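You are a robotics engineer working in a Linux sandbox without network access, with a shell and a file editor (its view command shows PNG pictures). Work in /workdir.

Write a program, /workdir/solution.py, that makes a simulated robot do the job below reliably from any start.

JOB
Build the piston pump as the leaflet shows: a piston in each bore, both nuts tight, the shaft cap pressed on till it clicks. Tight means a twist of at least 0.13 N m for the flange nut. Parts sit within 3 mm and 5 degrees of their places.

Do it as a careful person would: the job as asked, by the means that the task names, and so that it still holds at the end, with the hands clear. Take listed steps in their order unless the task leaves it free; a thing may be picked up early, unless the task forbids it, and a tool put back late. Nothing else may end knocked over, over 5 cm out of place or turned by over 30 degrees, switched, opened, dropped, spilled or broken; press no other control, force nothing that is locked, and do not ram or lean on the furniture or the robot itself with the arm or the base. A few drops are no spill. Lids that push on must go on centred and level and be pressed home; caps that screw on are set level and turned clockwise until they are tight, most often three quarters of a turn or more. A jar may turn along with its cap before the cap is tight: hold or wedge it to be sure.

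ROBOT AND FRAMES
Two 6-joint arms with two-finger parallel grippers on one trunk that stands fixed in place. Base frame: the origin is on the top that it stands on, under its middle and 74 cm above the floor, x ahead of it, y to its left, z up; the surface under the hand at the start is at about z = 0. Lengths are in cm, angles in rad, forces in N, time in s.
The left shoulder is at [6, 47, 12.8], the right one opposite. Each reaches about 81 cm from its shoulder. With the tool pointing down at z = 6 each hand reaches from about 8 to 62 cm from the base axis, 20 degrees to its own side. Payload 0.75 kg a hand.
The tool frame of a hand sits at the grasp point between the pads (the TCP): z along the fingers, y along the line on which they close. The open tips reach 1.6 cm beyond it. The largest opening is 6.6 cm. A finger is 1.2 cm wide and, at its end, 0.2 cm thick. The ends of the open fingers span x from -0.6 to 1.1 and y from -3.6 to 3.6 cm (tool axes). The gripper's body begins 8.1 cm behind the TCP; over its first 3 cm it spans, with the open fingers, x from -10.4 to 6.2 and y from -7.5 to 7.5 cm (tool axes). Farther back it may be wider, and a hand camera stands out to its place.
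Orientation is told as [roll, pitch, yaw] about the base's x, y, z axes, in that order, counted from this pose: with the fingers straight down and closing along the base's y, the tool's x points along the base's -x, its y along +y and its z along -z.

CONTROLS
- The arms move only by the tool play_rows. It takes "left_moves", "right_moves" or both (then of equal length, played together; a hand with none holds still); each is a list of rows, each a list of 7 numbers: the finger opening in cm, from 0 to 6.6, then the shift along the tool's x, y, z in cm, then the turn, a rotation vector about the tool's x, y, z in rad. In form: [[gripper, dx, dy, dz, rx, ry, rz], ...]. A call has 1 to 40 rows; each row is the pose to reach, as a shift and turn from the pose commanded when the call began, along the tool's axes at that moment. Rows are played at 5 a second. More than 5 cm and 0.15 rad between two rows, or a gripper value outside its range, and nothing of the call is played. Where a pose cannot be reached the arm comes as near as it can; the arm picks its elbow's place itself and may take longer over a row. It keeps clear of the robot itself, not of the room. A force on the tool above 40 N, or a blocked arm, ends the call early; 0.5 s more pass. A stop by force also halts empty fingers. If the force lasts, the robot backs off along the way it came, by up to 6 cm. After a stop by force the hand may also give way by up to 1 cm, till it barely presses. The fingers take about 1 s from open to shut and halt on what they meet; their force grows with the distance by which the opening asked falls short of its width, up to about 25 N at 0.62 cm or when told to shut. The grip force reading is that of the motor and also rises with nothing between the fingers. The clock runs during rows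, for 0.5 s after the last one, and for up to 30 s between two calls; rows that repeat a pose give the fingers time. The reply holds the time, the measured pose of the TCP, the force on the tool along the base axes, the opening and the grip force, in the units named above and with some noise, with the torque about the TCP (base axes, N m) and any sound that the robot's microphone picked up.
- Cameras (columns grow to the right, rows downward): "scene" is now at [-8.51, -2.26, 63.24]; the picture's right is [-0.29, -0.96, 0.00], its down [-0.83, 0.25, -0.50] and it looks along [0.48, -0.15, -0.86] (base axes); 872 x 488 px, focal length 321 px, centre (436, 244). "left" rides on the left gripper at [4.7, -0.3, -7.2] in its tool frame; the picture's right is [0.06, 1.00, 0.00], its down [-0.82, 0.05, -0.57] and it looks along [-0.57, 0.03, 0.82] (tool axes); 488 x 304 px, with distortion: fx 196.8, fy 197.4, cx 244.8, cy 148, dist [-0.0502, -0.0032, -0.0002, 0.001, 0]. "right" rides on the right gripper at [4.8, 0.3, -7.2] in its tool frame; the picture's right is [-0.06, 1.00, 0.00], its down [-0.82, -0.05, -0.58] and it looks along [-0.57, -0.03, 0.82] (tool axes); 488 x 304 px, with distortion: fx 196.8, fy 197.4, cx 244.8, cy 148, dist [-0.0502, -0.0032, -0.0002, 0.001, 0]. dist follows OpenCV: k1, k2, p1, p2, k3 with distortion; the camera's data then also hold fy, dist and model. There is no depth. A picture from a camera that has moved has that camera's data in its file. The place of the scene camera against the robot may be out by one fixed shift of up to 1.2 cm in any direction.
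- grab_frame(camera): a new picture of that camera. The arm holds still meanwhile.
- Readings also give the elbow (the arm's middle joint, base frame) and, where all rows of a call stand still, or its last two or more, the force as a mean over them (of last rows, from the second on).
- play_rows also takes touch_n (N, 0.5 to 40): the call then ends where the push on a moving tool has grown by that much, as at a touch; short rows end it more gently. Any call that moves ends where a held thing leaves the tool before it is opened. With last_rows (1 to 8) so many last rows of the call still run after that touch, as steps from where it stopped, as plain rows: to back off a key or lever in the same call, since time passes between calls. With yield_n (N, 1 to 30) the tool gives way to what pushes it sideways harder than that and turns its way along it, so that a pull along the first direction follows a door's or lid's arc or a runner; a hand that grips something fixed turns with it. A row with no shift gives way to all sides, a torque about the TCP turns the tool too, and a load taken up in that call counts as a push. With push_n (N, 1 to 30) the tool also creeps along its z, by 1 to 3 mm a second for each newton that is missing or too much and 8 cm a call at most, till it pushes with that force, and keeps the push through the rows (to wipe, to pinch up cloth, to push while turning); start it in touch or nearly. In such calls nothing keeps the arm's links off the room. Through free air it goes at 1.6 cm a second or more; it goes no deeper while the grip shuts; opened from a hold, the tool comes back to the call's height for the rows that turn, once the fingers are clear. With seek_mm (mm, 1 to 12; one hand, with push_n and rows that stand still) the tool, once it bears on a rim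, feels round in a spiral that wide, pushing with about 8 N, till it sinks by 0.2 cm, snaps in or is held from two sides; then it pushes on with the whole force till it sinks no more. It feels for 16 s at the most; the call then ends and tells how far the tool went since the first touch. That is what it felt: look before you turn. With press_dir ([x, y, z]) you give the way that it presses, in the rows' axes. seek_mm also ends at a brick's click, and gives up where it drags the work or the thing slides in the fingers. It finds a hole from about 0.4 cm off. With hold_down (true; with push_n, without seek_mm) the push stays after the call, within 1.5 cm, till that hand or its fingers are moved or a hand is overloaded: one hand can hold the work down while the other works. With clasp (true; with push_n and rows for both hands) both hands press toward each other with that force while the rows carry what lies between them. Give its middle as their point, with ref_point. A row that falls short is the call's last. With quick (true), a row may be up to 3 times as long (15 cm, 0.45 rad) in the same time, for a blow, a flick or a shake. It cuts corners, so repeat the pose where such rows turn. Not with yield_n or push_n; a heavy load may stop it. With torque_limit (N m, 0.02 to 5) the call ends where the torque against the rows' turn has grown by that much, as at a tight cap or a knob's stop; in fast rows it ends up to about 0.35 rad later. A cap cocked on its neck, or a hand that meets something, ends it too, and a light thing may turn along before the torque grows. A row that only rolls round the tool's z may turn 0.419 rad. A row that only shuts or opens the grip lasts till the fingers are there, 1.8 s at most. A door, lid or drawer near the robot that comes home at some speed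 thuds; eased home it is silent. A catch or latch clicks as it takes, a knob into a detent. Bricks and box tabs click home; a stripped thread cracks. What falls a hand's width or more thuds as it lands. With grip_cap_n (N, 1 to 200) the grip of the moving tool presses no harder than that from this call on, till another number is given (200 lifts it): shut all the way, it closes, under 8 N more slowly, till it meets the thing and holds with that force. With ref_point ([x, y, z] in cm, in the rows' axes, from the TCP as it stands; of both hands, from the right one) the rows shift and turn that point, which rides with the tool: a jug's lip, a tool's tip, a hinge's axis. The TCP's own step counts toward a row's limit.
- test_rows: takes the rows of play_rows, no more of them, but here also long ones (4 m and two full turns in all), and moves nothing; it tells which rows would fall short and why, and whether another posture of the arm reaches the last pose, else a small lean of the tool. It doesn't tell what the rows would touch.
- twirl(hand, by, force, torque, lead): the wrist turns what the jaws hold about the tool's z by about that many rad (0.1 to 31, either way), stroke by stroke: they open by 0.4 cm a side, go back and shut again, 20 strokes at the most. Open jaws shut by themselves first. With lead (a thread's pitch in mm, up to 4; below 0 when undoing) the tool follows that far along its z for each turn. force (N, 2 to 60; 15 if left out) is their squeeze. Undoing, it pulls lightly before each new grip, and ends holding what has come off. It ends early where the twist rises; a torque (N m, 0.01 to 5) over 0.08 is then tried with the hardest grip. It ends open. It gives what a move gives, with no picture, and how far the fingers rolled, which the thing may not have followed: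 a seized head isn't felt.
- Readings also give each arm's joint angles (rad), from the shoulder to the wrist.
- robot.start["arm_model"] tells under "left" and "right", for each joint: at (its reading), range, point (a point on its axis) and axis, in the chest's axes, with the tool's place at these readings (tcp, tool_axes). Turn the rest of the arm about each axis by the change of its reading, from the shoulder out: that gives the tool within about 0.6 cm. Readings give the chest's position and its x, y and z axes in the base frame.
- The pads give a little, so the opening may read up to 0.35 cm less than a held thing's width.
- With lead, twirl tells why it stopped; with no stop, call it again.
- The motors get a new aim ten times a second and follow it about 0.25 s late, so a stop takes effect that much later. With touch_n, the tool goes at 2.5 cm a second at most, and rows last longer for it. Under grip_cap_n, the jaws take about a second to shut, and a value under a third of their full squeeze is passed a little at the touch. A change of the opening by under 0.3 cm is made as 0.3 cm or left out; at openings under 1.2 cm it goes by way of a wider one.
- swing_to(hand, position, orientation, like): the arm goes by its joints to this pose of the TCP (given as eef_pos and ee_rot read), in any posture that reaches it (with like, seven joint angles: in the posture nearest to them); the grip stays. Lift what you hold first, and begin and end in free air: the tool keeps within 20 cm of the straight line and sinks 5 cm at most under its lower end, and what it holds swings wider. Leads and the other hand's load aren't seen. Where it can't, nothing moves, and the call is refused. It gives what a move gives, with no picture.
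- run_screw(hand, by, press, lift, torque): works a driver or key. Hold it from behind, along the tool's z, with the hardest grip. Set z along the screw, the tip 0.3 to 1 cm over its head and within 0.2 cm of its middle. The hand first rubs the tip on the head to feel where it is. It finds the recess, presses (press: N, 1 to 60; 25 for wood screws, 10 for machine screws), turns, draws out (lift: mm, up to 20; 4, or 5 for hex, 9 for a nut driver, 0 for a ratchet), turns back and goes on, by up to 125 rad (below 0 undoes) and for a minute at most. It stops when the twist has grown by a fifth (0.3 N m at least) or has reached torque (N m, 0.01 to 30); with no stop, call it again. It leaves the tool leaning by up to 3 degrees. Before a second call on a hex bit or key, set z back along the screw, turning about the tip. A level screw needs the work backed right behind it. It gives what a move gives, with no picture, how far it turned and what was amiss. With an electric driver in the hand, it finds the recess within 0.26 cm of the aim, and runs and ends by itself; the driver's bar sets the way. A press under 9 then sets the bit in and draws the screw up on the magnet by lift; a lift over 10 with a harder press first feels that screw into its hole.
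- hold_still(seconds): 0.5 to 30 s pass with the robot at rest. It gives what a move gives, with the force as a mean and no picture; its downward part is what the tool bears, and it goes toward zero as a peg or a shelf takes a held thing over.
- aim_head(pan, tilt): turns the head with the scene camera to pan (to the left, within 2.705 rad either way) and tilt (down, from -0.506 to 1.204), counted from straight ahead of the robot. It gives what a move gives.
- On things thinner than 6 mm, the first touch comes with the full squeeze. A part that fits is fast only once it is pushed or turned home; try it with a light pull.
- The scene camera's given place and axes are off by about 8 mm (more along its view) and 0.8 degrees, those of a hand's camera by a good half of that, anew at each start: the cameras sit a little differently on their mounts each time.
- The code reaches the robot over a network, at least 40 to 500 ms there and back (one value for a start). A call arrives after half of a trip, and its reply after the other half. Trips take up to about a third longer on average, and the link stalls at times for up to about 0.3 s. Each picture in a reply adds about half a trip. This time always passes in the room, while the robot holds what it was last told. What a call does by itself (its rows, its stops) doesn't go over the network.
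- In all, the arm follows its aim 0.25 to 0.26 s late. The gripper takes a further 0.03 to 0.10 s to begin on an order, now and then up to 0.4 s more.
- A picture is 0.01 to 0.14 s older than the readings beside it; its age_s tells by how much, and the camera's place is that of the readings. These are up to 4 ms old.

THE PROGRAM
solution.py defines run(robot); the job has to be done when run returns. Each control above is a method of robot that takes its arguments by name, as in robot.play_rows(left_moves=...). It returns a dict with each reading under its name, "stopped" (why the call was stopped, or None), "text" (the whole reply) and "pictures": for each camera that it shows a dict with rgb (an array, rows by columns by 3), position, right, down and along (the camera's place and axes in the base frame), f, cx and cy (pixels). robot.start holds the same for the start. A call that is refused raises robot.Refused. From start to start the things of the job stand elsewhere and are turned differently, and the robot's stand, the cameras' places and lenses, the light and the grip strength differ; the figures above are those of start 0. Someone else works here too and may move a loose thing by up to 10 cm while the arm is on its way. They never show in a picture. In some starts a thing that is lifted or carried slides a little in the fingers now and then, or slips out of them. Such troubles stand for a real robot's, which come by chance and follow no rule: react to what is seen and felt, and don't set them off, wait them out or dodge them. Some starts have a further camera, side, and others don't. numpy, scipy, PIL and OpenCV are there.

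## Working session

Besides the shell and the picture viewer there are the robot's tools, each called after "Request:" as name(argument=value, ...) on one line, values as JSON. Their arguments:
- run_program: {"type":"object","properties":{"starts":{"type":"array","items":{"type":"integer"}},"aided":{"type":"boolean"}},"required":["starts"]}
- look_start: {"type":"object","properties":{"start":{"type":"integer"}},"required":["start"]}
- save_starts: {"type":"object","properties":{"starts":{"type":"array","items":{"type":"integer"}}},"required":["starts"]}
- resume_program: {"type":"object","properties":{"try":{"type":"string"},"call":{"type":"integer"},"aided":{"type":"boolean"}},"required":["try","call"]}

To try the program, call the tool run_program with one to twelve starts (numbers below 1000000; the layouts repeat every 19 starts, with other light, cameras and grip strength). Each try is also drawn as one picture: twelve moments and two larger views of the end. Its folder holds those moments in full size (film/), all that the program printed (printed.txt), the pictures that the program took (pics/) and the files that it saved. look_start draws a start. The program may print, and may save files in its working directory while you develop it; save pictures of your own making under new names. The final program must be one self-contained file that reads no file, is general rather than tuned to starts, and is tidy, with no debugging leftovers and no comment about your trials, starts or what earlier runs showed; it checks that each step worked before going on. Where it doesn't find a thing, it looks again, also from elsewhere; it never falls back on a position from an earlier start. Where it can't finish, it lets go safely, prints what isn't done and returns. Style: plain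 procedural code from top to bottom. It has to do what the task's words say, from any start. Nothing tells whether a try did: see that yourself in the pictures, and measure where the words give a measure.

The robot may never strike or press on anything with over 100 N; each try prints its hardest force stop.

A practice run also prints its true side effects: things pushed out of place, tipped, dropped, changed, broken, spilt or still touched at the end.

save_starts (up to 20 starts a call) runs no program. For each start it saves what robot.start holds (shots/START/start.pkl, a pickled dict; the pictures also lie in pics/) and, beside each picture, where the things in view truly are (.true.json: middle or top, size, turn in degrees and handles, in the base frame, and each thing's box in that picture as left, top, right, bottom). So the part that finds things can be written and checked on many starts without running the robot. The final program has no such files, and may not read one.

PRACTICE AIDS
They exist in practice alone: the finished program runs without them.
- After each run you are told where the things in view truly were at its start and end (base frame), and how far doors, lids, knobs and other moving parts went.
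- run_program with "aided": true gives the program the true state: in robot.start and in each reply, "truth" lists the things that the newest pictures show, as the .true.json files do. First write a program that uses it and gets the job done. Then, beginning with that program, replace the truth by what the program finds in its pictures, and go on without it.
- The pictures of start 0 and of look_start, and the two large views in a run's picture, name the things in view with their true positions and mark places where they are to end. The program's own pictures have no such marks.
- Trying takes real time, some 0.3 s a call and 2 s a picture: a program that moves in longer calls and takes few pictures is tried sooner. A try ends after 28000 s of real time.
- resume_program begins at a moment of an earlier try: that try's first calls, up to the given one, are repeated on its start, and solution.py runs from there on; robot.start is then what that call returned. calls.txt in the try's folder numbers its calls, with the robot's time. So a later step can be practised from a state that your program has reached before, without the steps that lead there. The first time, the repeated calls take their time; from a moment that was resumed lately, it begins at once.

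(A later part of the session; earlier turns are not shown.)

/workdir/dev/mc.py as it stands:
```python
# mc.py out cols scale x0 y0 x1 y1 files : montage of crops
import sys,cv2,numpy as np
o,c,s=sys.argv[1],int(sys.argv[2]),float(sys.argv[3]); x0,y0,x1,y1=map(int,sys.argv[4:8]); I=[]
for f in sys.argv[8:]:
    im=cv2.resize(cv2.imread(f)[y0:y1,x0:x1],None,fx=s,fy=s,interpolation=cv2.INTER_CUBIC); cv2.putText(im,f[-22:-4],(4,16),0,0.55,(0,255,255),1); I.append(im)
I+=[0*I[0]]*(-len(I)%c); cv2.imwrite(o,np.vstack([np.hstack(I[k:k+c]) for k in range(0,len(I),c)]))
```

Request:
run_program(starts=[0,1,2,3,4,5,7,8,9,10])

```text
start 0: the program ran to its end; ended at 659 s after 342 calls; force stops 0; side effects: none; picture: runs/050_start0/film.png
truly, at the start (base frame, cm): valve plate middle [43.1, 32.2, 2.7], turned -99.0 degrees; cylinder barrel middle [9.4, -13.6, 2.5], turned -91.0 degrees; guide collar middle [19.4, -20.8, 1.9], turned -91.0 degrees; retainer plate middle [41.8, 23.8, 2.6], turned -99.0 degrees; piston middle [5.6, 26.7, 3.6], turned -106.0 degrees; piston middle [4.5, 22.9, 3.6], turned -106.0 degrees; piston middle [3.4, 19.0, 3.6], turned -106.0 degrees; piston middle [2.3, 15.2, 3.6], turned -106.0 degrees; piston middle [8.9, 23.7, 3.6], turned -106.0 degrees; piston middle [7.8, 19.9, 3.6], turned -106.0 degrees; piston middle [6.7, 16.0, 3.6], turned -106.0 degrees; drive shaft middle [19.2, -31.8, 6.6], turned -91.0 degrees; thrust plate middle [40.5, 15.4, 2.7], turned -99.0 degrees; shaft bearing middle [19.1, -26.3, 1.8], turned -91.0 degrees; pump housing middle [31.3, -31.8, 4.9], turned -99.0 degrees; flange nut middle [14.6, -20.7, 1.9], turned -91.0 degrees
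truly, at the end (base frame, cm): valve plate middle [23.5, 0.0, 4.3], turned -90.0 degrees; cylinder barrel middle [23.5, 0.0, 7.1], turned -90.0 degrees; guide collar middle [23.5, 0.1, 9.3], turned -90.0 degrees; retainer plate middle [23.5, 0.1, 9.8], turned -142.0 degrees; piston middle [25.5, 0.5, 8.1], turned -81.0 degrees; piston middle [24.4, 1.9, 8.1], turned -82.0 degrees; piston middle [3.4, 19.0, 3.6], turned -106.0 degrees; piston middle [21.5, 0.5, 8.1], turned -106.0 degrees; piston middle [13.8, 11.4, 0.7], turned -165.0 degrees; piston middle [23.5, -2.0, 8.1], turned -90.0 degrees; piston middle [6.7, 16.0, 3.6], turned -106.0 degrees; drive shaft middle [19.2, -31.8, 6.6], turned -91.0 degrees; thrust plate middle [40.5, 15.5, 2.7], turned -98.0 degrees; shaft bearing middle [19.1, -26.3, 1.8], turned -91.0 degrees; pump housing middle [31.3, -31.8, 4.9], turned -99.0 degrees; flange nut middle [14.6, -20.7, 1.9], turned -91.0 degrees
Stopped, because a piston does not go home. Not done: piston in bore 5, piston in bore 7, piston in bore 3, shaft, thrust plate, bearing, housing, nuts, cap
258 TEXT left hand out of reach, approached as far as the arm can: row 8 (row 8: joint 5 at its end (1 is at 
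341 FAIL piston in bore 5 Stuck('a piston does not go home') [('fit_pistons', 1651)]
342 END OK

start 1: the program ran to its end; ended at 602 s after 377 calls; force stops 1, the hardest at 40 N; side effects: none; picture: runs/050_start1/film.png
truly, at the start (base frame, cm): valve plate middle [44.5, 35.6, 2.7], turned -88.0 degrees; cylinder barrel middle [15.8, -10.8, 2.5], turned -86.0 degrees; guide collar middle [26.6, -25.2, 1.9], turned -125.0 degrees; retainer plate middle [44.8, 27.1, 2.6], turned -88.0 degrees; drive shaft middle [20.3, -34.3, 6.6], turned -125.0 degrees; thrust plate middle [45.1, 18.6, 2.7], turned -88.0 degrees; shaft bearing middle [23.3, -29.6, 1.8], turned -125.0 degrees; pump housing middle [46.8, -22.3, 4.9], turned -81.0 degrees; plate holder middle [44.8, 27.1, 1.4], turned -88.0 degrees; shaft holder middle [21.6, -28.5, 2.0], turned -125.0 degrees; piston holder middle [10.9, 21.6, 1.5], turned -78.0 degrees; leaflet middle [63.9, 14.2, 13.3], turned -90.0 degrees
truly, at the end (base frame, cm): valve plate middle [28.5, 5.0, 4.3], turned -86.0 degrees; cylinder barrel middle [28.5, 5.0, 7.1], turned -89.0 degrees; guide collar middle [28.5, 5.0, 9.3], turned -110.0 degrees; retainer plate middle [28.5, 5.1, 9.8], turned -143.0 degrees; piston middle [30.6, 5.5, 8.1], turned -48.0 degrees; piston middle [9.3, 19.3, 3.6], turned -78.0 degrees; piston middle [28.5, 2.9, 8.1], turned -71.0 degrees; piston middle [13.6, 18.1, 3.6], turned -78.0 degrees; drive shaft middle [20.3, -34.3, 6.6], turned -125.0 degrees; thrust plate middle [45.1, 18.6, 2.7], turned -88.0 degrees; shaft bearing middle [23.3, -29.6, 1.8], turned -125.0 degrees; pump housing middle [46.8, -22.3, 4.9], turned -81.0 degrees; flange nut middle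 [22.6, -22.5, 1.9], turned -125.0 degrees; flange nut middle [19.8, -26.6, 1.9], turned -125.0 degrees; shaft cap middle [16.7, -30.6, 2.2], turned -125.0 degrees; shaft holder middle [21.6, -28.5, 2.0], turned -125.0 degrees
Stopped, because the piston 5 lies out of reach. Not done: piston in bore 5, piston in bore 7, piston in bore 3, shaft, thrust plate, bearing, housing, nuts, cap
39 MISHAP valve plate ['travel', 'follow', 'send'] [44.72 34.54 12.09]
44 FOUND valve plate plate rack [44.91 35.53  2.4  -0.   -0.   -1.54]
212 STOPPED 212 stopped in row 10 (left hand): the force on the tool passed its limit at 40 N (the reading
341 MISHAP piston 5 ['install', 'carry', 'take'] [27.41  3.48  9.01]
376 FOUND piston 5 None [ 19.39 -32.29   0.49  -1.79   0.57   1.93]
376 FAIL piston in bore 5 Stuck('the piston 5 lies out of reach') [('fit_pistons', 1642), ('install', 1554)]
377 END OK

start 2: the program ran to its end; ended at 316 s after 158 calls; force stops 0; side effects: none; picture: runs/050_start2/film.png
truly, at the start (base frame, cm): valve plate middle [40.4, 26.6, 2.7], turned -100.0 degrees; cylinder barrel middle [13.5, -6.5, 2.5], turned -120.0 degrees; guide collar middle [19.6, -23.1, 1.9], turned -95.0 degrees; retainer plate middle [38.8, 18.2, 2.6], turned -100.0 degrees; piston middle [16.8, 22.1, 3.6], turned -60.0 degrees; drive shaft middle [18.5, -34.0, 6.6], turned -95.0 degrees; thrust plate middle [37.3, 9.9, 2.7], turned -100.0 degrees; shaft bearing middle [18.9, -28.5, 1.8], turned -95.0 degrees; pump housing middle [37.6, -24.1, 4.9], turned -86.0 degrees; flange nut middle [14.3, -27.6, 1.9], turned -95.0 degrees; shaft cap middle [13.7, -32.5, 2.2], turned -95.0 degrees; shaft holder middle [16.9, -28.3, 2.0], turned -95.0 degrees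; plate holder middle [38.8, 18.2, 1.4], turned -100.0 degrees; piston holder middle [13.0, 24.6, 1.5], turned -60.0 degrees
truly, at the end (base frame, cm): valve plate middle [23.5, 0.0, 4.3], turned -91.0 degrees; cylinder barrel middle [13.5, -6.5, 2.5], turned -120.0 degrees; guide collar middle [19.6, -23.1, 1.9], turned -95.0 degrees; retainer plate middle [23.2, -0.1, 4.8], turned -141.0 degrees; drive shaft middle [18.5, -34.0, 6.6], turned -95.0 degrees; thrust plate middle [37.3, 9.9, 2.7], turned -100.0 degrees; shaft bearing middle [18.9, -28.5, 1.8], turned -95.0 degrees; pump housing middle [37.6, -24.1, 4.9], turned -86.0 degrees; flange nut middle [14.8, -22.6, 1.9], turned -95.0 degrees; flange nut middle [14.3, -27.6, 1.9], turned -95.0 degrees; shaft cap middle [13.7, -32.5, 2.2], turned -95.0 degrees; shaft holder middle [16.9, -28.3, 2.0], turned -95.0 degrees
Stopped, because the barrel does not stay in place. Not done: barrel, collar, retainer, piston in bore 1, piston in bore 6, piston in bore 2, piston in bore 5, piston in bore 7, piston in bore 3, shaft, thrust plate, bearing, housing, nuts, cap
121 FOUND barrel None [38.45 18.75 -0.01  0.    0.    0.05]
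125 MISHAP barrel ['carry', 'take', 'check_place'] [38.49 18.76 -0.04]
129 FOUND barrel None [38.48 18.76 -0.01  0.    0.    0.05]
133 MISHAP barrel ['carry', 'take', 'check_place'] [38.51 18.76 -0.03]
137 FOUND barrel None [38.5  18.78 -0.01  0.    0.    0.06]
157 FAIL barrel Stuck('the barrel does not stay in place') [('install', 1559)]
158 END OK

start 3: the program ran to its end; ended at 304 s after 171 calls; force stops 0; side effects: none; picture: runs/050_start3/film.png
truly, at the start (base frame, cm): valve plate middle [41.5, 23.5, 2.7], turned -90.0 degrees; cylinder barrel middle [22.5, -18.9, 2.5], turned -109.0 degrees; guide collar middle [22.3, -32.7, 1.9], turned -62.0 degrees; retainer plate middle [41.5, 15.0, 2.6], turned -90.0 degrees; drive shaft middle [27.4, -42.5, 6.6], turned -62.0 degrees; thrust plate middle [41.6, 6.5, 2.7], turned -90.0 degrees; shaft bearing middle [24.7, -37.7, 1.8], turned -62.0 degrees; pump housing middle [41.8, -31.8, 4.9], turned -98.0 degrees; flange nut middle [18.1, -35.0, 1.9], turned -62.0 degrees; flange nut middle [20.4, -39.4, 1.9], turned -62.0 degrees; shaft cap middle [22.5, -43.9, 2.2], turned -62.0 degrees; plate holder middle [41.5, 15.0, 1.4], turned -90.0 degrees; piston holder middle [15.1, 21.0, 1.5], turned -115.0 degrees; leaflet middle [64.4, -4.6, 13.3], turned -101.0 degrees; shaft holder middle [22.9, -38.6, 2.0], turned -62.0 degrees
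truly, at the end (base frame, cm): valve plate middle [28.5, -5.0, 4.3], turned -89.0 degrees; cylinder barrel middle [28.5, -5.0, 7.1], turned -90.0 degrees; guide collar middle [28.6, -5.0, 9.3], turned -57.0 degrees; retainer plate middle [28.6, -4.9, 9.8], turned -89.0 degrees; piston middle [29.5, -3.7, 12.0], turned -112.0 degrees; drive shaft middle [27.4, -42.5, 6.6], turned -62.0 degrees; thrust plate middle [41.6, 6.5, 2.7], turned -89.0 degrees; shaft bearing middle [24.7, -37.7, 1.8], turned -62.0 degrees; pump housing middle [41.8, -31.8, 4.9], turned -98.0 degrees; flange nut middle [18.1, -35.0, 1.9], turned -62.0 degrees; flange nut middle [20.4, -39.4, 1.9], turned -62.0 degrees; shaft cap middle [22.5, -43.9, 2.2], turned -62.0 degrees; shaft holder middle [22.9, -38.6, 2.0], turned -62.0 degrees
Stopped, because the piston 1 lies out of reach. Not done: piston in bore 1, piston in bore 6, piston in bore 2, piston in bore 5, piston in bore 7, piston in bore 3, shaft, thrust plate, bearing, housing, nuts, cap
162 MISHAP piston 1 ['install', 'carry', 'take'] [29.41 -2.63  9.63]
170 FOUND piston 1 None [ 56.88 -19.73   0.62   0.91   1.29  -1.01]
170 FAIL piston in bore 1 Stuck('the piston 1 lies out of reach') [('fit_pistons', 1642), ('install', 1554)]
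171 END OK

start 4: the program ran to its end; ended at 301 s after 177 calls; force stops 0; side effects: none; picture: runs/050_start4/film.png
truly, at the start (base frame, cm): valve plate middle [1.6, -30.3, 2.7], turned 77.0 degrees; cylinder barrel middle [33.0, 10.9, 2.5], turned 97.0 degrees; guide collar middle [20.2, 18.1, 1.9], turned 87.0 degrees; retainer plate middle [3.6, -22.0, 2.6], turned 77.0 degrees; piston middle [23.6, -33.5, 3.6], turned 100.0 degrees; piston middle [22.9, -29.6, 3.6], turned 100.0 degrees; piston middle [22.2, -25.7, 3.6], turned 100.0 degrees; piston middle [21.5, -21.7, 3.6], turned 100.0 degrees; piston middle [19.3, -32.3, 3.6], turned 100.0 degrees; piston middle [18.6, -28.3, 3.6], turned 100.0 degrees; piston middle [17.9, -24.4, 3.6], turned 100.0 degrees; drive shaft middle [20.7, 29.1, 6.6], turned 87.0 degrees; thrust plate middle [5.6, -13.8, 2.7], turned 77.0 degrees; shaft bearing middle [20.6, 23.6, 1.8], turned 87.0 degrees; pump housing middle [1.4, 25.9, 4.9], turned 104.0 degrees; flange nut middle [25.0, 17.9, 1.9], turned 87.0 degrees
truly, at the end (base frame, cm): valve plate middle [16.5, 0.0, 4.3], turned 87.0 degrees; cylinder barrel middle [33.0, 10.9, 2.5], turned 97.0 degrees; guide collar middle [16.2, 0.0, 5.7], turned 55.0 degrees; retainer plate middle [16.2, -0.1, 4.8], turned 38.0 degrees; piston middle [23.6, -33.5, 3.6], turned 100.0 degrees; piston middle [22.9, -29.6, 3.6], turned 100.0 degrees; piston middle [22.2, -25.7, 3.6], turned 100.0 degrees; piston middle [21.5, -21.7, 3.6], turned 100.0 degrees; piston middle [19.3, -32.3, 3.6], turned 100.0 degrees; piston middle [18.6, -28.3, 3.6], turned 100.0 degrees; piston middle [17.9, -24.4, 3.6], turned 100.0 degrees; drive shaft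 middle [20.7, 29.1, 6.6], turned 87.0 degrees; thrust plate middle [5.6, -13.8, 2.7], turned 77.0 degrees; shaft bearing middle [20.6, 23.6, 1.8], turned 87.0 degrees; pump housing middle [1.4, 25.9, 4.9], turned 104.0 degrees; flange nut middle [25.0, 17.9, 1.9], turned 87.0 degrees
Stopped, because the retainer was not found. Not done: retainer, piston in bore 1, piston in bore 6, piston in bore 2, piston in bore 5, piston in bore 7, piston in bore 3, shaft, thrust plate, bearing, housing, nuts, cap
107 MISHAP plate rack ['carry', 'take', 'check_place'] [  3.49 -22.32   0.05]
176 FAIL retainer Stuck('the retainer was not found') [('install', 1548), ('find', 1283)]
177 END OK

start 5: the program ran to its end; ended at 402 s after 215 calls; force stops 0; side effects: none; picture: runs/050_start5/film.png
truly, at the start (base frame, cm): valve plate middle [42.3, 31.3, 2.7], turned -79.0 degrees; cylinder barrel middle [15.0, -2.3, 2.5], turned -94.0 degrees; guide collar middle [25.2, -16.8, 1.9], turned -129.0 degrees; retainer plate middle [43.8, 22.9, 2.6], turned -79.0 degrees; drive shaft middle [18.2, -25.4, 6.6], turned -129.0 degrees; thrust plate middle [45.4, 14.6, 2.7], turned -79.0 degrees; shaft bearing middle [21.5, -21.0, 1.8], turned -129.0 degrees; pump housing middle [44.4, -18.8, 4.9], turned -110.0 degrees; flange nut middle [21.4, -13.8, 1.9], turned -129.0 degrees; flange nut middle [18.3, -17.7, 1.9], turned -129.0 degrees; shaft cap middle [15.0, -21.4, 2.2], turned -129.0 degrees; shaft holder middle [20.0, -19.7, 2.0], turned -129.0 degrees; plate holder middle [43.8, 22.9, 1.4], turned -79.0 degrees; piston holder middle [9.7, 23.2, 1.5], turned -102.0 degrees
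truly, at the end (base frame, cm): valve plate middle [28.5, 5.0, 4.3], turned -91.0 degrees; cylinder barrel middle [28.5, 5.0, 7.1], turned -90.0 degrees; guide collar middle [28.5, 4.9, 9.3], turned -125.0 degrees; retainer plate middle [28.5, 4.9, 9.8], turned -89.0 degrees; piston middle [30.4, 5.4, 12.2], turned -81.0 degrees; piston middle [26.5, 5.4, 12.2], turned -85.0 degrees; drive shaft middle [18.2, -25.4, 6.6], turned -129.0 degrees; thrust plate middle [45.4, 14.6, 2.7], turned -79.0 degrees; shaft bearing middle [21.5, -21.0, 1.8], turned -129.0 degrees; pump housing middle [44.4, -18.8, 4.9], turned -110.0 degrees; flange nut middle [21.4, -13.8, 1.9], turned -129.0 degrees; flange nut middle [18.3, -17.7, 1.9], turned -129.0 degrees; shaft cap middle [15.0, -21.4, 2.2], turned -129.0 degrees; plate holder middle [43.8, 23.0, 1.4], turned -79.0 degrees
Stopped, because the piston 1 lies out of reach. Not done: piston in bore 1, piston in bore 6, piston in bore 2, piston in bore 5, piston in bore 7, piston in bore 3, shaft, thrust plate, bearing, housing, nuts, cap
169 MISHAP piston 4 ['install', 'carry', 'take'] [ 6.15 17.92  1.18]
173 FOUND piston 4 piston rack [ 6.2  17.78  1.21 -0.01 -0.02 -1.79]
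208 MISHAP piston 1 ['press', '<lambda>', 'check_bores'] [30.29  5.62  9.66]
214 FOUND piston 1 None [26.75  1.79  0.67  2.3   0.   -2.14]
214 FAIL piston in bore 1 Stuck('the piston 1 lies out of reach') [('fit_pistons', 1642), ('install', 1554)]
215 END OK

start 7: the program ran to its end; ended at 1572 s after 850 calls; force stops 4, the hardest at 44 N; side effects: none; picture: runs/050_start7/film.png
truly, at the start (base frame, cm): valve plate middle [37.0, 21.0, 2.7], turned -61.0 degrees; cylinder barrel middle [25.8, -19.5, 2.5], turned -121.0 degrees; guide collar middle [15.0, -21.7, 1.9], turned -119.0 degrees; retainer plate middle [41.2, 13.6, 2.6], turned -61.0 degrees; piston middle [7.3, 24.3, 3.6], turned -91.0 degrees; piston middle [7.3, 20.3, 3.6], turned -91.0 degrees; piston middle [7.2, 16.3, 3.6], turned -91.0 degrees; piston middle [7.2, 12.3, 3.6], turned -91.0 degrees; piston middle [11.3, 22.3, 3.6], turned -91.0 degrees; piston middle [11.2, 18.3, 3.6], turned -91.0 degrees; piston middle [11.2, 14.3, 3.6], turned -91.0 degrees; drive shaft middle [9.7, -31.3, 6.6], turned -119.0 degrees; thrust plate middle [45.4, 6.2, 2.7], turned -61.0 degrees; shaft bearing middle [12.2, -26.4, 1.8], turned -119.0 degrees; pump housing middle [40.2, -23.3, 4.9], turned -84.0 degrees; flange nut middle [10.8, -19.4, 1.9], turned -119.0 degrees
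truly, at the end (base frame, cm): valve plate middle [28.5, -5.0, 4.3], turned -89.0 degrees; cylinder barrel middle [28.5, -5.0, 7.1], turned -88.0 degrees; guide collar middle [28.6, -5.0, 9.3], turned -141.0 degrees; retainer plate middle [28.6, -5.0, 9.8], turned -87.0 degrees; piston middle [29.4, -3.1, 8.1], turned -70.0 degrees; piston middle [27.6, -3.1, 8.1], turned -28.0 degrees; piston middle [26.5, -4.6, 8.1], turned -85.0 degrees; piston middle [27.0, -6.3, 8.1], turned -114.0 degrees; piston middle [28.6, -7.1, 8.0], turned -78.0 degrees; piston middle [30.2, -6.2, 8.0], turned -73.0 degrees; piston middle [30.6, -4.4, 8.0], turned -73.0 degrees; drive shaft middle [28.5, -5.0, 11.0], turned -133.0 degrees; thrust plate middle [28.5, -5.0, 10.7], turned -113.0 degrees; shaft bearing middle [28.5, -5.0, 11.6], turned -147.0 degrees; pump housing middle [28.4, -5.0, 8.9], turned -90.0 degrees; flange nut middle [28.5, -11.8, 5.9], turned -129.0 degrees
201 STOPPED 201 stopped in row 10 (right hand): the force on the tool passed its limit at 42 N (the readin
250 STOPPED 250 stopped in row 11 (right hand): the force on the tool passed its limit at 44 N (the readin
367 STOPPED 367 stopped in row 9 (right hand): the force on the tool passed its limit at 41 N (the reading
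467 STOPPED 467 stopped in row 9 (right hand): the force on the tool passed its limit at 42 N (the reading
848 TEXT heard: snap
850 END OK

start 8: the program ran to its end; ended at 976 s after 600 calls; force stops 0; side effects: none; picture: runs/050_start8/film.png
truly, at the start (base frame, cm): valve plate middle [44.0, 32.8, 2.7], turned -96.0 degrees; cylinder barrel middle [18.5, -1.9, 2.5], turned -83.0 degrees; guide collar middle [16.6, -22.9, 1.9], turned -91.0 degrees; retainer plate middle [43.1, 24.4, 2.6], turned -96.0 degrees; drive shaft middle [16.4, -33.9, 6.6], turned -91.0 degrees; thrust plate middle [42.3, 15.9, 2.7], turned -96.0 degrees; shaft bearing middle [16.3, -28.4, 1.8], turned -91.0 degrees; pump housing middle [45.5, -20.4, 4.9], turned -99.0 degrees; flange nut middle [11.8, -22.9, 1.9], turned -91.0 degrees; shaft cap middle [11.4, -32.9, 2.2], turned -91.0 degrees; shaft holder middle [14.3, -28.4, 2.0], turned -91.0 degrees; plate holder middle [43.1, 24.4, 1.4], turned -96.0 degrees; piston holder middle [10.1, 25.5, 1.5], turned -90.0 degrees
truly, at the end (base frame, cm): valve plate middle [28.5, 5.0, 4.3], turned -89.0 degrees; cylinder barrel middle [28.5, 5.0, 7.1], turned -90.0 degrees; retainer plate middle [28.5, 5.0, 9.8], turned -142.0 degrees; drive shaft middle [28.5, 5.0, 11.0], turned -74.0 degrees; thrust plate middle [28.5, 5.0, 10.7], turned -83.0 degrees; shaft bearing middle [28.5, 5.1, 11.6], turned -118.0 degrees; pump housing middle [28.5, 5.1, 8.9], turned -90.0 degrees; flange nut middle [11.8, -22.9, 1.9], turned -91.0 degrees; flange nut middle [11.7, -27.9, 1.9], turned -91.0 degrees; shaft cap middle [11.4, -32.9, 2.2], turned -91.0 degrees; plate holder middle [43.1, 24.4, 1.4], turned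 -96.0 degrees; shaft holder middle [14.3, -28.5, 2.0], turned -91.0 degrees
Stopped, because the housing was not found. Not done: housing, nuts, cap
540 MISHAP housing ['install', 'carry', 'put'] [28.36  5.23  4.  ]
599 FAIL housing Stuck('the housing was not found') [('install', 1548), ('find', 1283)]
600 END OK

start 9: the program ran to its end; ended at 909 s after 497 calls; force stops 4, the hardest at 48 N; side effects: none; picture: runs/050_start9/film.png
truly, at the start (base frame, cm): valve plate middle [44.4, 19.5, 2.7], turned -88.0 degrees; cylinder barrel middle [12.1, -10.7, 2.5], turned -94.0 degrees; guide collar middle [10.2, -21.4, 1.9], turned -57.0 degrees; retainer plate middle [44.7, 11.0, 2.6], turned -88.0 degrees; piston middle [19.8, 20.0, 3.6], turned -64.0 degrees; piston middle [21.6, 16.4, 3.6], turned -64.0 degrees; piston middle [23.3, 12.9, 3.6], turned -64.0 degrees; piston middle [25.1, 9.3, 3.6], turned -64.0 degrees; piston middle [24.3, 20.0, 3.6], turned -64.0 degrees; piston middle [26.0, 16.4, 3.6], turned -64.0 degrees; piston middle [27.8, 12.8, 3.6], turned -64.0 degrees; drive shaft middle [16.1, -30.7, 6.6], turned -57.0 degrees; thrust plate middle [45.0, 2.5, 2.7], turned -88.0 degrees; shaft bearing middle [13.0, -26.2, 1.8], turned -57.0 degrees; pump housing middle [47.0, -25.9, 4.9], turned -83.0 degrees; flange nut middle [6.1, -24.0, 1.9], turned -57.0 degrees
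truly, at the end (base frame, cm): valve plate middle [28.5, -5.0, 4.3], turned -91.0 degrees; cylinder barrel middle [28.5, -5.0, 7.1], turned -90.0 degrees; guide collar middle [28.5, -4.9, 9.3], turned -85.0 degrees; retainer plate middle [28.5, -5.0, 9.8], turned -91.0 degrees; piston middle [30.6, -4.5, 8.1], turned -66.0 degrees; piston middle [29.4, -3.1, 8.1], turned -64.0 degrees; piston middle [23.1, 12.9, 3.6], turned -63.0 degrees; piston middle [26.5, -4.5, 8.1], turned -72.0 degrees; piston middle [26.9, -6.3, 8.1], turned -70.0 degrees; piston middle [28.5, -7.1, 8.1], turned -80.0 degrees; piston middle [30.1, -6.3, 9.8], turned -91.0 degrees; drive shaft middle [16.2, -30.7, 6.6], turned -57.0 degrees; thrust plate middle [45.0, 2.5, 2.7], turned -88.0 degrees; shaft bearing middle [13.0, -26.2, 1.8], turned -57.0 degrees; pump housing middle [47.0, -25.9, 4.9], turned -83.0 degrees; flange nut middle [6.2, -24.0, 1.9], turned -57.0 degrees
Stopped, because the piston 7 lies out of reach. Not done: piston in bore 7, piston in bore 3, shaft, thrust plate, bearing, housing, nuts, cap
411 FOUND piston 7 piston rack [27.57 13.02  1.2  -0.   -0.01 -1.09]
419 MISHAP piston 7 ['install', 'carry', 'take'] [27.52 13.06  1.21]
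424 FOUND piston 7 piston rack [27.51 13.1   1.2   0.01  0.   -1.09]
453 MISHAP piston 7 ['press', '<lambda>', 'check_bores'] [30.14 -5.99  9.67]
496 FOUND piston 7 None [26.04  0.93  0.76  2.13  0.17 -2.15]
496 FAIL piston in bore 7 Stuck('the piston 7 lies out of reach') [('fit_pistons', 1642), ('install', 1554)]
497 END OK

start 10: the program ran to its end; ended at 1055 s after 624 calls; force stops 0; side effects: none; picture: runs/050_start10/film.png
truly, at the start (base frame, cm): valve plate middle [46.4, 33.9, 2.7], turned -95.0 degrees; cylinder barrel middle [20.4, -10.8, 2.5], turned -121.0 degrees; guide collar middle [22.4, -22.0, 1.9], turned -109.0 degrees; retainer plate middle [45.7, 25.4, 2.6], turned -95.0 degrees; piston middle [18.2, 25.4, 3.6], turned -113.0 degrees; piston middle [16.7, 21.7, 3.6], turned -113.0 degrees; piston middle [15.2, 18.0, 3.6], turned -113.0 degrees; piston middle [13.6, 14.3, 3.6], turned -113.0 degrees; piston middle [21.2, 22.0, 3.6], turned -113.0 degrees; piston middle [19.6, 18.3, 3.6], turned -113.0 degrees; piston middle [18.1, 14.6, 3.6], turned -113.0 degrees; drive shaft middle [18.8, -32.4, 6.6], turned -109.0 degrees; thrust plate middle [44.9, 16.9, 2.7], turned -95.0 degrees; shaft bearing middle [20.4, -27.1, 1.8], turned -109.0 degrees; pump housing middle [44.5, -24.1, 4.9], turned -100.0 degrees; flange nut middle [17.8, -20.4, 1.9], turned -109.0 degrees
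truly, at the end (base frame, cm): valve plate middle [28.5, 5.0, 4.3], turned -85.0 degrees; cylinder barrel middle [28.5, 5.0, 7.1], turned -141.0 degrees; guide collar middle [28.5, 5.0, 9.3], turned -100.0 degrees; retainer plate middle [28.4, 5.0, 9.8], turned -141.0 degrees; piston middle [29.4, 6.9, 8.1], turned -107.0 degrees; piston middle [27.5, 6.9, 8.1], turned -62.0 degrees; piston middle [26.4, 5.4, 8.1], turned -107.0 degrees; piston middle [26.8, 3.7, 8.1], turned -114.0 degrees; piston middle [28.5, 2.9, 8.1], turned -106.0 degrees; piston middle [30.1, 3.7, 8.1], turned -164.0 degrees; drive shaft middle [28.4, 5.0, 11.0], turned -70.0 degrees; thrust plate middle [28.5, 5.0, 10.7], turned -98.0 degrees; shaft bearing middle [28.5, 5.0, 15.8], turned -107.0 degrees; pump housing middle [44.5, -24.1, 4.9], turned -100.0 degrees; flange nut middle [17.8, -20.4, 1.9], turned -109.0 degrees; flange nut middle [16.2, -25.1, 1.9], turned -109.0 degrees
solution.py:565: RuntimeWarning: divide by zero encountered in scalar divide
  spread = np.arccos(min(1, radius / np.hypot(eye[0] - x, eye[1] - y)))
Stopped, because the bearing was not found. Not done: bearing, housing, nuts, cap
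564 MISHAP bearing ['lower', 'follow', 'send'] [29.22  3.03 11.56]
623 FAIL bearing Stuck('the bearing was not found') [('install', 1548), ('find', 1283)]
624 END OK
```

```bash
cd /workdir/runs; for s in 0 1 2 3 4 5 7 8 9 10; do echo "--- $s"; grep '^!!' 050_start$s/trace.txt | grep -v 'END OK' | cut -c1-150 | head -24; done
```

```text
--- 0
!! TEXT left hand out of reach, approached as far as the arm can: row 8 (row 8: joint 5 at its end (1 is at 
!! FAIL piston in bore 5 Stuck('a piston does not go home') [('fit_pistons', 1651)]
--- 1
!! STOPPED 39 stopped in row 4 (left hand): the held thing left the tool; the commanded pose is now the 
!! MISHAP valve plate ['travel', 'follow', 'send'] [44.72 34.54 12.09]
!! FOUND valve plate plate rack [44.91 35.53  2.4  -0.   -0.   -1.54]
!! STOPPED 212 stopped in row 10 (left hand): the force on the tool passed its limit at 40 N (the reading
!! MISHAP piston 5 ['install', 'carry', 'take'] [27.41  3.48  9.01]
!! FOUND piston 5 None [ 19.39 -32.29   0.49  -1.79   0.57   1.93]
!! FAIL piston in bore 5 Stuck('the piston 5 lies out of reach') [('fit_pistons', 1642), ('install', 1554)]
--- 2
!! FOUND barrel None [38.51 18.89 -0.01 -0.    0.    0.04]
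!! MISHAP barrel ['carry', 'take', 'check_place'] [38.51 18.89 -0.01]
!! FOUND barrel None [38.55 18.88 -0.01 -0.    0.    0.04]
!! MISHAP barrel ['carry', 'take', 'check_place'] [38.55 18.88 -0.01]
!! FOUND barrel None [38.54 18.89 -0.01  0.    0.    0.05]
!! MISHAP barrel ['carry', 'take', 'check_place'] [38.58 18.92 -0.03]
!! FOUND barrel None [38.58 18.95 -0.01  0.   -0.    0.96]
!! MISHAP barrel ['carry', 'take', 'check_place'] [38.46 18.63 -0.02]
!! FOUND barrel None [38.38 18.66 -0.01  0.    0.    0.06]
!! MISHAP barrel ['carry', 'take', 'check_place'] [38.42 18.68 -0.03]
!! FOUND barrel None [38.4  18.7  -0.01  0.    0.    0.05]
!! MISHAP barrel ['carry', 'take', 'check_place'] [38.43 18.71 -0.02]
!! FOUND barrel None [38.43 18.73 -0.01  0.    0.    0.06]
!! MISHAP barrel ['carry', 'take', 'check_place'] [38.46 18.73 -0.03]
!! FOUND barrel None [38.45 18.75 -0.01  0.    0.    0.05]
!! MISHAP barrel ['carry', 'take', 'check_place'] [38.49 18.76 -0.04]
!! FOUND barrel None [38.48 18.76 -0.01  0.    0.    0.05]
!! MISHAP barrel ['carry', 'take', 'check_place'] [38.51 18.76 -0.03]
!! FOUND barrel None [38.5  18.78 -0.01  0.    0.    0.06]
!! FAIL barrel Stuck('the barrel does not stay in place') [('install', 1559)]
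--- 3
!! MISHAP piston 1 ['install', 'carry', 'take'] [29.41 -2.63  9.63]
!! FOUND piston 1 None [ 56.88 -19.73   0.62   0.91   1.29  -1.01]
!! FAIL piston in bore 1 Stuck('the piston 1 lies out of reach') [('fit_pistons', 1642), ('install', 1554)]
--- 4
!! MISHAP plate rack ['carry', 'take', 'check_place'] [  3.49 -22.32   0.05]
!! FAIL retainer Stuck('the retainer was not found') [('install', 1548), ('find', 1283)]
--- 5
!! MISHAP piston 4 ['install', 'carry', 'take'] [ 6.15 17.92  1.18]
!! FOUND piston 4 piston rack [ 6.2  17.78  1.21 -0.01 -0.02 -1.79]
!! MISHAP piston 1 ['press', '<lambda>', 'check_bores'] [30.29  5.62  9.66]
!! FOUND piston 1 None [26.75  1.79  0.67  2.3   0.   -2.14]
!! FAIL piston in bore 1 Stuck('the piston 1 lies out of reach') [('fit_pistons', 1642), ('install', 1554)]
--- 7
!! STOPPED 201 stopped in row 10 (right hand): the force on the tool passed its limit at 42 N (the readin
!! STOPPED 250 stopped in row 11 (right hand): the force on the tool passed its limit at 44 N (the readin
!! STOPPED 367 stopped in row 9 (right hand): the force on the tool passed its limit at 41 N (the reading
!! STOPPED 467 stopped in row 9 (right hand): the force on the tool passed its limit at 42 N (the reading
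!! TEXT heard: snap
--- 8
!! MISHAP housing ['install', 'carry', 'put'] [28.36  5.23  4.  ]
!! FAIL housing Stuck('the housing was not found') [('install', 1548), ('find', 1283)]
--- 9
!! STOPPED 210 stopped in row 10 (right hand): the force on the tool passed its limit at 42 N (the readin
!! MISHAP piston 6 ['install', 'carry', 'take'] [26.06 16.49  1.18]
!! FOUND piston 6 piston rack [26.13 16.38  1.2  -0.   -0.   -1.11]
!! STOPPED 269 stopped in row 9 (right hand): the force on the tool passed its limit at 44 N (the reading
!! STOPPED 317 stopped in row 10 (right hand): the force on the tool passed its limit at 42 N (the readin
!! STOPPED 372 stopped in row 10 (right hand): the force on the tool passed its limit at 48 N (the readin
!! MISHAP piston 7 ['install', 'carry', 'take'] [27.35 13.24  1.17]
!! FOUND piston 7 piston rack [27.52 13.05  1.19  0.    0.   -1.09]
!! MISHAP piston 7 ['install', 'carry', 'take'] [27.5  13.07  1.22]
!! FOUND piston 7 piston rack [27.51 13.06  1.2  -0.   -0.   -1.09]
!! MISHAP piston 7 ['install', 'carry', 'take'] [27.46 13.08  1.22]
!! FOUND piston 7 piston rack [27.57 13.02  1.2  -0.   -0.01 -1.09]
!! MISHAP piston 7 ['install', 'carry', 'take'] [27.52 13.06  1.21]
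!! FOUND piston 7 piston rack [27.51 13.1   1.2   0.01  0.   -1.09]
!! MISHAP piston 7 ['press', '<lambda>', 'check_bores'] [30.14 -5.99  9.67]
!! FOUND piston 7 None [26.04  0.93  0.76  2.13  0.17 -2.15]
!! FAIL piston in bore 7 Stuck('the piston 7 lies out of reach') [('fit_pistons', 1642), ('install', 1554)]
--- 10
!! MISHAP bearing ['lower', 'follow', 'send'] [29.22  3.03 11.56]
!! FAIL bearing Stuck('the bearing was not found') [('install', 1548), ('find', 1283)]
```

```bash
cd /workdir/runs; cat > ../dev/tr.sh <<'E'
#!/bin/bash
# tr.sh run first last [nofit]: trace lines between call numbers
python3 - "$@" <<'P'
import sys,re
run,a,b=sys.argv[1],int(sys.argv[2]),int(sys.argv[3]); n=0
for l in open('/workdir/runs/%s/trace.txt'%run):
    m=re.match(r'\s*(look|dive|lower|travel|grip|pushed|S|STOPPED) (\d+)',l)
    if m: n=int(m[2])
    if a<=n<=b and not(len(sys.argv)>4 and re.match(r'\s*fit (%s)'%('.' if sys.argv[4]=='all' else sys.argv[4]),l)): print(re.sub(r' +',' ',l.rstrip())[:150])
P
E
chmod +x ../dev/tr.sh; ../dev/tr.sh 050_start0 240 300 'left fingers|right fingers|base|piston rack'
```

```text
 lower 240 [24.12 1.35 12.98] lag [0.6 0.3 3.2] [-1.1, 2.4, 4.8]
 lower 241 [24.07 1.32 12.33] lag [1. 0. 4.] [0.7, -2.8, 9.2]
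 lower 242 [24.1 1.33 12.26] lag [1.3 0.2 4.7] [1.4, -2.3, 8.4]
 lower 243 [24.12 1.33 12.15] lag [1.4 0.4 6.4] [0.1, -2.9, 17.1]
 pushed 243 left 0.02 [0.6 0.3 0.2]
 pressed 0.02
 look 245 left
 fit retainer 0.74/0.40 [ 0. 0. 0. 0. -0. -0.01]
 fit barrel 0.56/0.20 [ 0.01 0.02 -0. 0. -0.01 -0. ]
 fit piston 2 0.60/0.53 [ 0.05 -0.03 -0.05 0. 0. -0.01]
 fit piston 2 0.55/0.45 [-0. 0.05 -0.47 -0.01 0. 0.01]
 fit piston 2 0.41/0.56 [-0.02 0.22 -0.56 -0.03 0.01 0.03]
 fit piston 2 0.25/0.56 [ 0.1 -0.07 0.57 0. 0. -0.03]
 fit piston 2 0.43/0.55 [-0.14 -0.18 -0.04 -0.06 0.03 -0. ]
 fit piston 2 0.66/0.53 [ 0.05 -0.04 -0.1 0.01 0. -0.01]
 bores [array([1.34, 1.62, 1. , 0. , 0. , 0. ])] [-0.01 0.03 5.01 -0.01 -0.05 -2.7 ]
== checkpoint s6 call 245 t 458.7 cpu 30
STEP 7 piston in bore 5
TAKE piston 5 left tilt 0.00 [ 8.25 23.45 1.2 ]
 travel 246 left [ 8.26 23.08 14.13] miss [-0.1 0.09 -0.09] t 462.8
 look 247 left
 fit piston 5 0.57/0.67 [-0. -0.01 -0.03 -0. 0. 0. ]
 fit piston 5 0.58/0.67 [-0. -0.01 -0.03 -0. 0. 0. ]
 dive 248 [ 0.1 -0.1 0.1] rot [ 1. -0. 2.] n 3 trim [ 0. -0. 4. -1. -1. -1.]
 look 249 left
 fit piston 5 0.67/0.73 [ 0.01 0.01 -0.03 0. 0. 0. ]
 fit piston 5 0.68/0.73 [ 0.02 0.02 -0.04 0. 0. 0. ]
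 dive 250 [-0.2 -0.2 0.7] rot [-1. -1. 1.] n 4 trim [ 0. 0. 4. -1. -3. -2.]
 grip 251 0 -> width 1.23 force 24.5
 look 253 left
 fit piston 5 0.56/0.81 [ 0.11 0.13 -0.05 0.02 -0.02 -0. ]
 fit piston 5 0.56/0.81 [ 0.13 0.14 -0.08 0.02 -0.02 -0. ]
 hold True [-0.21 0.09 -4.93 0.02 -0.02 -0.3 ]
PUT piston 5 barrel [-1.89 -0.91 2.9 -0. -0. -1.8 ]
 travel 254 left [21.43 -1.77 17.91] miss [ 0.08 -0.09 -0.14] t 477.5
 look 255 left
 fit piston 5 0.45/0.83 [ 0.05 0.02 -0.03 0. -0.01 0. ]
 fit piston 5 0.54/0.83 [ 0.13 0.08 -0.23 0.01 0. -0.05]
 fit retainer 0.77/0.63 [-0.05 -0.06 0. 0. -0. 0. ]
 fit barrel 0.39/0.06 [-0. 0.03 0.01 0.01 0. 0. ]
 hold True [-0.06 0.13 -5.15 0.03 -0.02 -0.35]
 dive 256 [-0.2 -1.2 -0.1] rot [-1. -1. 3.] n 3 trim [-1. 1. 5. 1. 0. 0.]
 look 257 left
 fit piston 5 0.45/0.83 [-0.01 -0.01 0.01 -0. 0. -0.01]
 fit piston 5 0.53/0.83 [ 1.56 0.93 0.66 0.21 -0.41 0.08]
 fit retainer 0.71/0.60 [ 0.01 0.01 0.02 -0. -0. 0. ]
 fit barrel 0.35/0.13 [-0.01 0.02 0. 0. 0. -0. ]
 hold True [ 1.71 0.44 -4.45 0.16 -0.46 -0.27]
!! TEXT left hand out of reach, approached as far as the arm can: row 8 (row 8: joint 5 at its end (1 is at
 dive 258 [-24.3 -2.1 16.7] rot [90. 36. -6.] n 4 trim [ 0. 30. -30. -4. 30. -4.]
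 dive 259 [-23. -2.5 11.4] rot [84. 29. -1.] n 5 trim [ 1. 30. -30. -9. 30. -9.]
 dive 260 [-23.6 -1.7 12.2] rot [83. 28. -7.] n 6 trim [ 2. 30. -30. -12. 30. -13.]
 dive 261 [-23.6 -1.8 12.6] rot [ 83. 28. -11.] n 7 trim [ 2. 30. -30. -14. 30. -15.]
 dive 262 [-24.8 -2.2 12. ] rot [80. 24. -9.] n 8 trim [ 2. 30. -30. -16. 30. -18.]
 dive 263 [-25.1 -2.5 13.9] rot [82. 22. -9.] n 9 trim [ 2. 30. -30. -17. 30. -22.]
 dive 264 [-24.7 -2.9 16. ] rot [ 87. 25. -18.] n 10 trim [ 2. 30. -30. -17. 30. -21.]
 dive 265 [-23.5 -1.8 14.1] rot [ 70. 21. -14.] n 10 trim [ 2. 30. -30. -17. 30. -21.]
 lower 266 [20.4 0.66 16.6 ] lag [-27.1 -2.9 17.5] [-0.1, 0.1, -1.1]
 lower 267 [20.53 0.8 16.49] lag [-28.2 -1.3 17.2] [1.0, -0.8, -0.3]
 lower 268 [20.72 0.64 15.79] lag [-29.9 -1.8 15.5] [-0.4, 1.5, -1.5]
 lower 269 [20.58 0.69 15.09] lag [-31.1 -2.9 16.3] [-1.8, 5.4, -2.2]
 lower 270 [20.91 0.55 14.43] lag [-28.7 -0.3 17.3] [-1.3, 2.8, -0.7]
 lower 271 [20.81 0.28 14.08] lag [-26.5 -2.1 21.2] [-4.3, 11.9, -3.5]
 lower 272 [20.82 0.06 13.66] lag [-24.2 -2.6 23.1] [-1.9, 7.2, -1.6]
 lower 273 [20.82 -0.16 13.24] lag [-22. -3.3 25.4] [-0.4, -3.0, 3.5]
 lower 274 [20.95 -0.24 12.61] lag [-21. -2.2 25.3] [-1.9, 4.3, 0.8]
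 lower 275 [21.03 -0.3 12.54] lag [-20.1 -1.7 26.7] [-2.1, 2.9, 2.8]
 lower 276 [20.85 -0.2 12.21] lag [-21.8 -3.1 26.6] [-5.5, 12.3, -1.1]
 pushed 276 left -0.16 [-16.3 -1.3 -1.6]
 look 277 left
 fit piston 5 0.39/0.73 [-0.01 -0.01 0.04 -0. 0. -0. ]
 fit piston 5 0.45/0.73 [-0.26 -0.14 0.22 -0.03 0.05 -0.02]
 hold False [ 1.71 0.44 -4.45 0.16 -0.46 -0.27]
 grip 278 3.0 -> width 3.01 force 0.0
 look 280 left
 fit piston 5 0.50/0.64 [ 0.04 -0.05 -0. -0.04 -0.12 -0. ]
 fit piston 5 0.52/0.64 [ 0.11 -0.14 -0.89 -0.04 -0.06 0. ]
 fit retainer 0.74/0.35 [-0.03 -0.02 0. 0. -0. 0. ]
 fit barrel 0.58/0.06 [ 0.02 0.03 -0. 0. -0. 0. ]
 rests piston 5 [ 0.05 -0.05 -0. -0.03 -0.11 0. ]
PRESS ['piston 5']
 travel 284 left [21.61 -1.36 17.07] miss [-0.09 -0.04 -0.25] t 544.3
 dive 285 [ 0.1 0.9 -0.7] rot [-0. -2. -2.] n 3 trim [ 0. 5. 1. -0. 3. 2.]
 look 286 left
 fit retainer 0.78/0.43 [ 0.01 0.04 0.02 -0. 0. -0.01]
 fit barrel 0.34/0.16 [ 0.01 -0.01 0. 0.01 0.01 0. ]
 fit piston 5 0.50/0.40 [ 0.08 -0.13 -0.2 0.01 0.01 0.03]
 fit piston 5 0.48/0.40 [ 0. 0.04 -0.43 -0. 0. -0.01]
 fit piston 5 0.37/0.49 [-0.01 0.15 -1.08 -0.01 -0. -0.03]
 fit piston 5 0.33/0.34 [-0.04 0.19 -0.53 -0.01 -0.01 -0.04]
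 fit piston 5 0.73/0.28 [-0.02 0.23 0.01 -0.25 -0.06 -0.02]
 fit piston 5 0.71/0.28 [-0.01 0.24 0. -0.24 -0.06 -0.03]
 bores [array([-1.89, -0.74, 5.05, -0.24, -0.07, 0. ])] [-0.01 0.01 5.02 -0.02 -0.05 -2.68]
 dive 287 [-0.6 1.3 0.1] rot [-2. -3. 4.] n 4 trim [-1. 5. 1. 1. 3. -0.]
 dive 288 [-1. 0.7 -0.8] rot [1. 1. 3.] n 5 trim [-1. 7. -3. 0. 5. -2.]
 dive 289 [ 0.1 -0.1 0.3] rot [-4. 3. -2.] n 6 trim [-1. 6. -1. -1. 3. -1.]
 lower 290 [21.47 -1.5 15.43] lag [-1.2 0.5 -1. ] [-3.1, 10.3, -2.8]
 lower 291 [21.35 -1.73 14.68] lag [ 0.1 -1. 0.4] [2.9, -9.1, 2.3]
 lower 292 [21.43 -1.64 13.94] lag [-0.1 -0.8 0.9] [2.4, -9.2, 2.1]
 lower 293 [21.5 -1.55 13.25] lag [-0.6 -0.1 1.7] [2.0, -7.1, -0.1]
 lower 294 [21.38 -1.69 12.32] lag [ 0. -1.2 -0. ] [0.7, -2.5, 2.5]
 lower 295 [21.5 -1.57 11.88] lag [-0.5 -0.4 -2. ] [3.3, -10.1, 1.5]
 pushed 295 left -0.25 [-0.3 0.5 -2.5]
 pressed -0.25
 look 297 left
 fit retainer 0.79/0.40 [-0. -0.01 0.02 0. 0. 0.01]
 fit barrel 0.35/0.17 [ 0.02 0.01 0.01 0.02 0.01 -0.02]
 fit piston 5 0.47/0.43 [ 0.1 -0.16 -0.18 0.01 0.01 0.04]
 fit piston 5 0.49/0.38 [ 0.07 0.01 -0.36 -0.01 0.01 0. ]
 fit piston 5 0.34/0.49 [-0. 0.09 -0.93 -0.01 -0. -0.02]
 fit piston 5 0.34/0.38 [-0.01 0.13 -0.42 -0.01 -0. -0.02]
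 fit piston 5 0.58/0.25 [-0.01 0.17 0.01 -0.08 -0.03 -0.02]
 fit piston 5 0.78/0.25 [-0.01 0.15 -0.03 -0.23 -0.08 -0.02]
 bores [array([-1.89, -0.81, 5.03, -0.23, -0.08, 0. ])] [-0. -0.01 5.02 -0.01 -0.05 -2.66]
PRESS ['piston 5']
 travel 298 left [20.84 -0.63 19.08] miss [ 0. 0.09 -0.28] t 572.8
 dive 299 [ 0.4 0.4 -0.6] rot [-3. 1. -2.] n 3 trim [-1. 4. 1. -2. 2. -0.]
 look 300 left
 fit retainer 0.79/0.43 [-0.01 0. -0.02 0. -0. -0. ]
 fit barrel 0.62/0.20 [-0.05 0.01 0. 0.01 0.01 -0. ]
 fit piston 5 0.41/0.37 [ 0.07 -0.09 0.2 0. 0.01 0.02]
 fit piston 5 0.51/0.37 [ 0.01 0. -0.27 -0. 0. 0. ]
 fit piston 5 0.38/0.49 [-0.02 0.08 -0.45 -0.01 0. -0.01]
 fit piston 5 0.37/0.39 [-0.06 0.2 -1.07 -0.01 -0. -0.04]
 fit piston 5 0.48/0.37 [ 0.02 -0.01 -0.3 -0. 0. 0. ]
 bores [array([-1.87, -0.91, 1.71, -0. , 0. , -0. ])] [-0.01 0.01 5.02 -0.01 -0.06 -2.66]
```

```bash
cd /workdir/runs; grep -h -B0 -A6 'grip .* 0 -> width 1\.[0-5]' 050_start*/trace.txt | grep -E 'grip|hold' | paste - - | awk '{$1=$1};1' | cut -c1-110 | head -70; python3 ../dev/mc.py /tmp/a.png 3 1 340 150 740 550 050_start0/o249.jpg 050_start0/o253.jpg 050_start0/o255.jpg 050_start0/o257.jpg 050_start0/o277.jpg 050_start0/o280.jpg
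```

```text
grip 119 0 -> width 1.25 force 24.7 hold True [-0.22 0.06 -4.97 0.01 -0.01 -0.15]
grip 145 0 -> width 1.25 force 25.3 hold True [-0.22 0.02 -4.94 0.01 -0.01 -0.6 ]
grip 181 0 -> width 1.22 force 25.1 hold True [-0.86 -0.02 -4.82 -0.02 0.13 -0.3 ]
grip 217 0 -> width 1.25 force 24.8 hold True [-0.21 0.06 -4.98 0.02 -0.02 -0.15]
grip 251 0 -> width 1.23 force 24.5 hold True [-0.21 0.09 -4.93 0.02 -0.02 -0.3 ]
grip 138 0 -> width 1.2 force 33.5 hold True [-0.25 0.02 -4.9 -0. -0.01 0.15]
grip 169 0 -> width 1.2 force 33.6 hold True [-0.23 -0.05 -4.92 -0.02 -0. -0. ]
grip 221 0 -> width 1.2 force 32.9 hold True [-0.4 0.01 -4.8 0. 0. -0.15]
grip 261 0 -> width 1.24 force 33.4 hold True [-0.36 0.14 -4.89 0.02 -0. 0.15]
grip 310 0 -> width 1.2 force 32.7 hold True [-0.34 0.15 -4.91 0.03 0. -0.15]
grip 341 0 -> width 1.12 force 33.2 grip 342 2.3200000000000003 -> width 2.32 force 0.0
grip 133 0 -> width 1.25 force 33.1 hold True [-0.17 -0.03 -5.03 0. -0.02 -0.9 ]
grip 164 0 -> width 1.23 force 33.2 hold True [-0.33 0.01 -4.95 0. 0. -0.6 ]
grip 202 0 -> width 1.23 force 33.1 hold True [-0.22 -0.03 -5.07 0. -0.01 -0.75]
grip 239 0 -> width 1.22 force 33.1 hold True [-0.26 0.01 -5.21 -0. 0.02 -0.74]
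grip 271 0 -> width 1.23 force 33.1 hold True [-0.34 -0.02 -4.99 -0. -0. -0.9 ]
grip 303 0 -> width 1.2 force 33.0 hold True [-0.22 0. -4.87 0. -0.01 -0.75]
grip 339 0 -> width 1.2 force 33.6 hold True [-0.24 0.04 -5.05 0. 0.02 -0.59]
grip 375 0 -> width 1.5 force 33.0 hold True [-4.47 0.03 -9.02 -0.63 0.15 -2.63]
grip 139 0 -> width 1.2 force 33.4 hold True [-1.53 -0.07 -4.84 -0.17 0.25 -1.05]
grip 162 0 -> width 1.15 force 33.1 grip 163 2.3499999999999996 -> width 2.35 force 0.0
grip 130 0 -> width 1.22 force 31.1 hold True [-0.18 0.09 -5.01 0.02 0. -0.45]
grip 169 0 -> width 1.18 force 31.4 grip 170 2.38 -> width 2.41 force 0.1
grip 180 0 -> width 1.22 force 30.8 hold True [-0.47 -0.02 -4.95 -0.01 0.01 -0.3 ]
grip 133 0 -> width 1.24 force 33.1 hold True [-1.69 -0.06 -4.76 -0.03 0.3 -0.14]
grip 162 0 -> width 1.22 force 33.0 hold True [-1.65 0.03 -4.75 0.47 -0.01 3.11]
grip 211 0 -> width 1.24 force 33.0 hold True [-2.08 -0.01 -4.56 -0.03 0.42 -0.15]
grip 260 0 -> width 1.22 force 32.9 hold True [-1.39 0.04 -4.71 -0.01 0.27 -0.15]
grip 295 0 -> width 1.19 force 33.3 hold True [-2.06 -0. -4.38 -0.07 0.43 -0.3 ]
grip 378 0 -> width 1.24 force 33.2 hold True [-1.62 0.1 -4.65 -0. 0.31 -0.15]
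grip 428 0 -> width 1.21 force 32.9 hold True [-1.59 0.01 -4.72 -0.02 0.29 -0.15]
grip 476 0 -> width 1.51 force 33.1 hold True [ -0.62 -0.11 -10.3 0.09 0.03 2.84]
grip 151 0 -> width 1.24 force 32.9 hold True [-0.28 0.04 -5.08 0.01 -0.02 -0. ]
grip 181 0 -> width 1.22 force 33.2 hold True [-0.32 0.06 -4.96 0.01 0. 0. ]
grip 233 0 -> width 1.22 force 32.7 hold True [-0.44 0.08 -4.97 0.02 0.01 -0.15]
grip 270 0 -> width 1.22 force 32.8 hold True [-0.25 0.05 -4.91 0.01 -0.02 -0. ]
grip 303 0 -> width 1.2 force 33.1 hold True [-0.31 0.05 -4.87 0.01 -0. -0.3 ]
grip 339 0 -> width 1.22 force 32.7 hold True [-0.23 0.01 -4.86 0. -0. -0.15]
grip 374 0 -> width 1.24 force 33.4 hold True [-0.35 0.11 -5.03 0.02 -0.01 -0.01]
grip 410 0 -> width 1.52 force 33.2 hold True [-4.37 0.04 -8.91 -0.54 0.22 -2.35]
grip 142 0 -> width 1.22 force 32.1 hold True [-1.61 -0.08 -4.78 -0.02 0.3 0. ]
grip 169 0 -> width 1.2 force 32.0 hold True [-1.51 -0.04 -4.78 -0.01 0.3 -0. ]
grip 221 0 -> width 1.18 force 32.1 grip 222 2.38 -> width 2.38 force 0.2
grip 231 0 -> width 1.19 force 31.8 hold True [-2.19 0.16 -4.45 -0.01 0.45 -0.16]
grip 279 0 -> width 1.19 force 32.3 hold True [-1.26 0. -4.69 -0. 0.25 -0. ]
grip 332 0 -> width 1.19 force 32.3 hold True [-2.31 0.2 -4.39 0.01 0.45 -0.16]
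grip 382 0 -> width 1.18 force 32.2 grip 383 2.38 -> width 2.37 force 0.0
grip 394 0 -> width 1.13 force 32.1 grip 395 2.33 -> width 2.34 force 0.0
grip 406 0 -> width 1.18 force 32.2 grip 407 2.38 -> width 2.38 force 0.0
grip 419 0 -> width 1.18 force 31.5 grip 420 2.38 -> width 2.38 force 0.1
grip 432 0 -> width 1.19 force 32.5 hold True [-2.77 0.03 -4.19 -0.73 0.24 -2.45]
```

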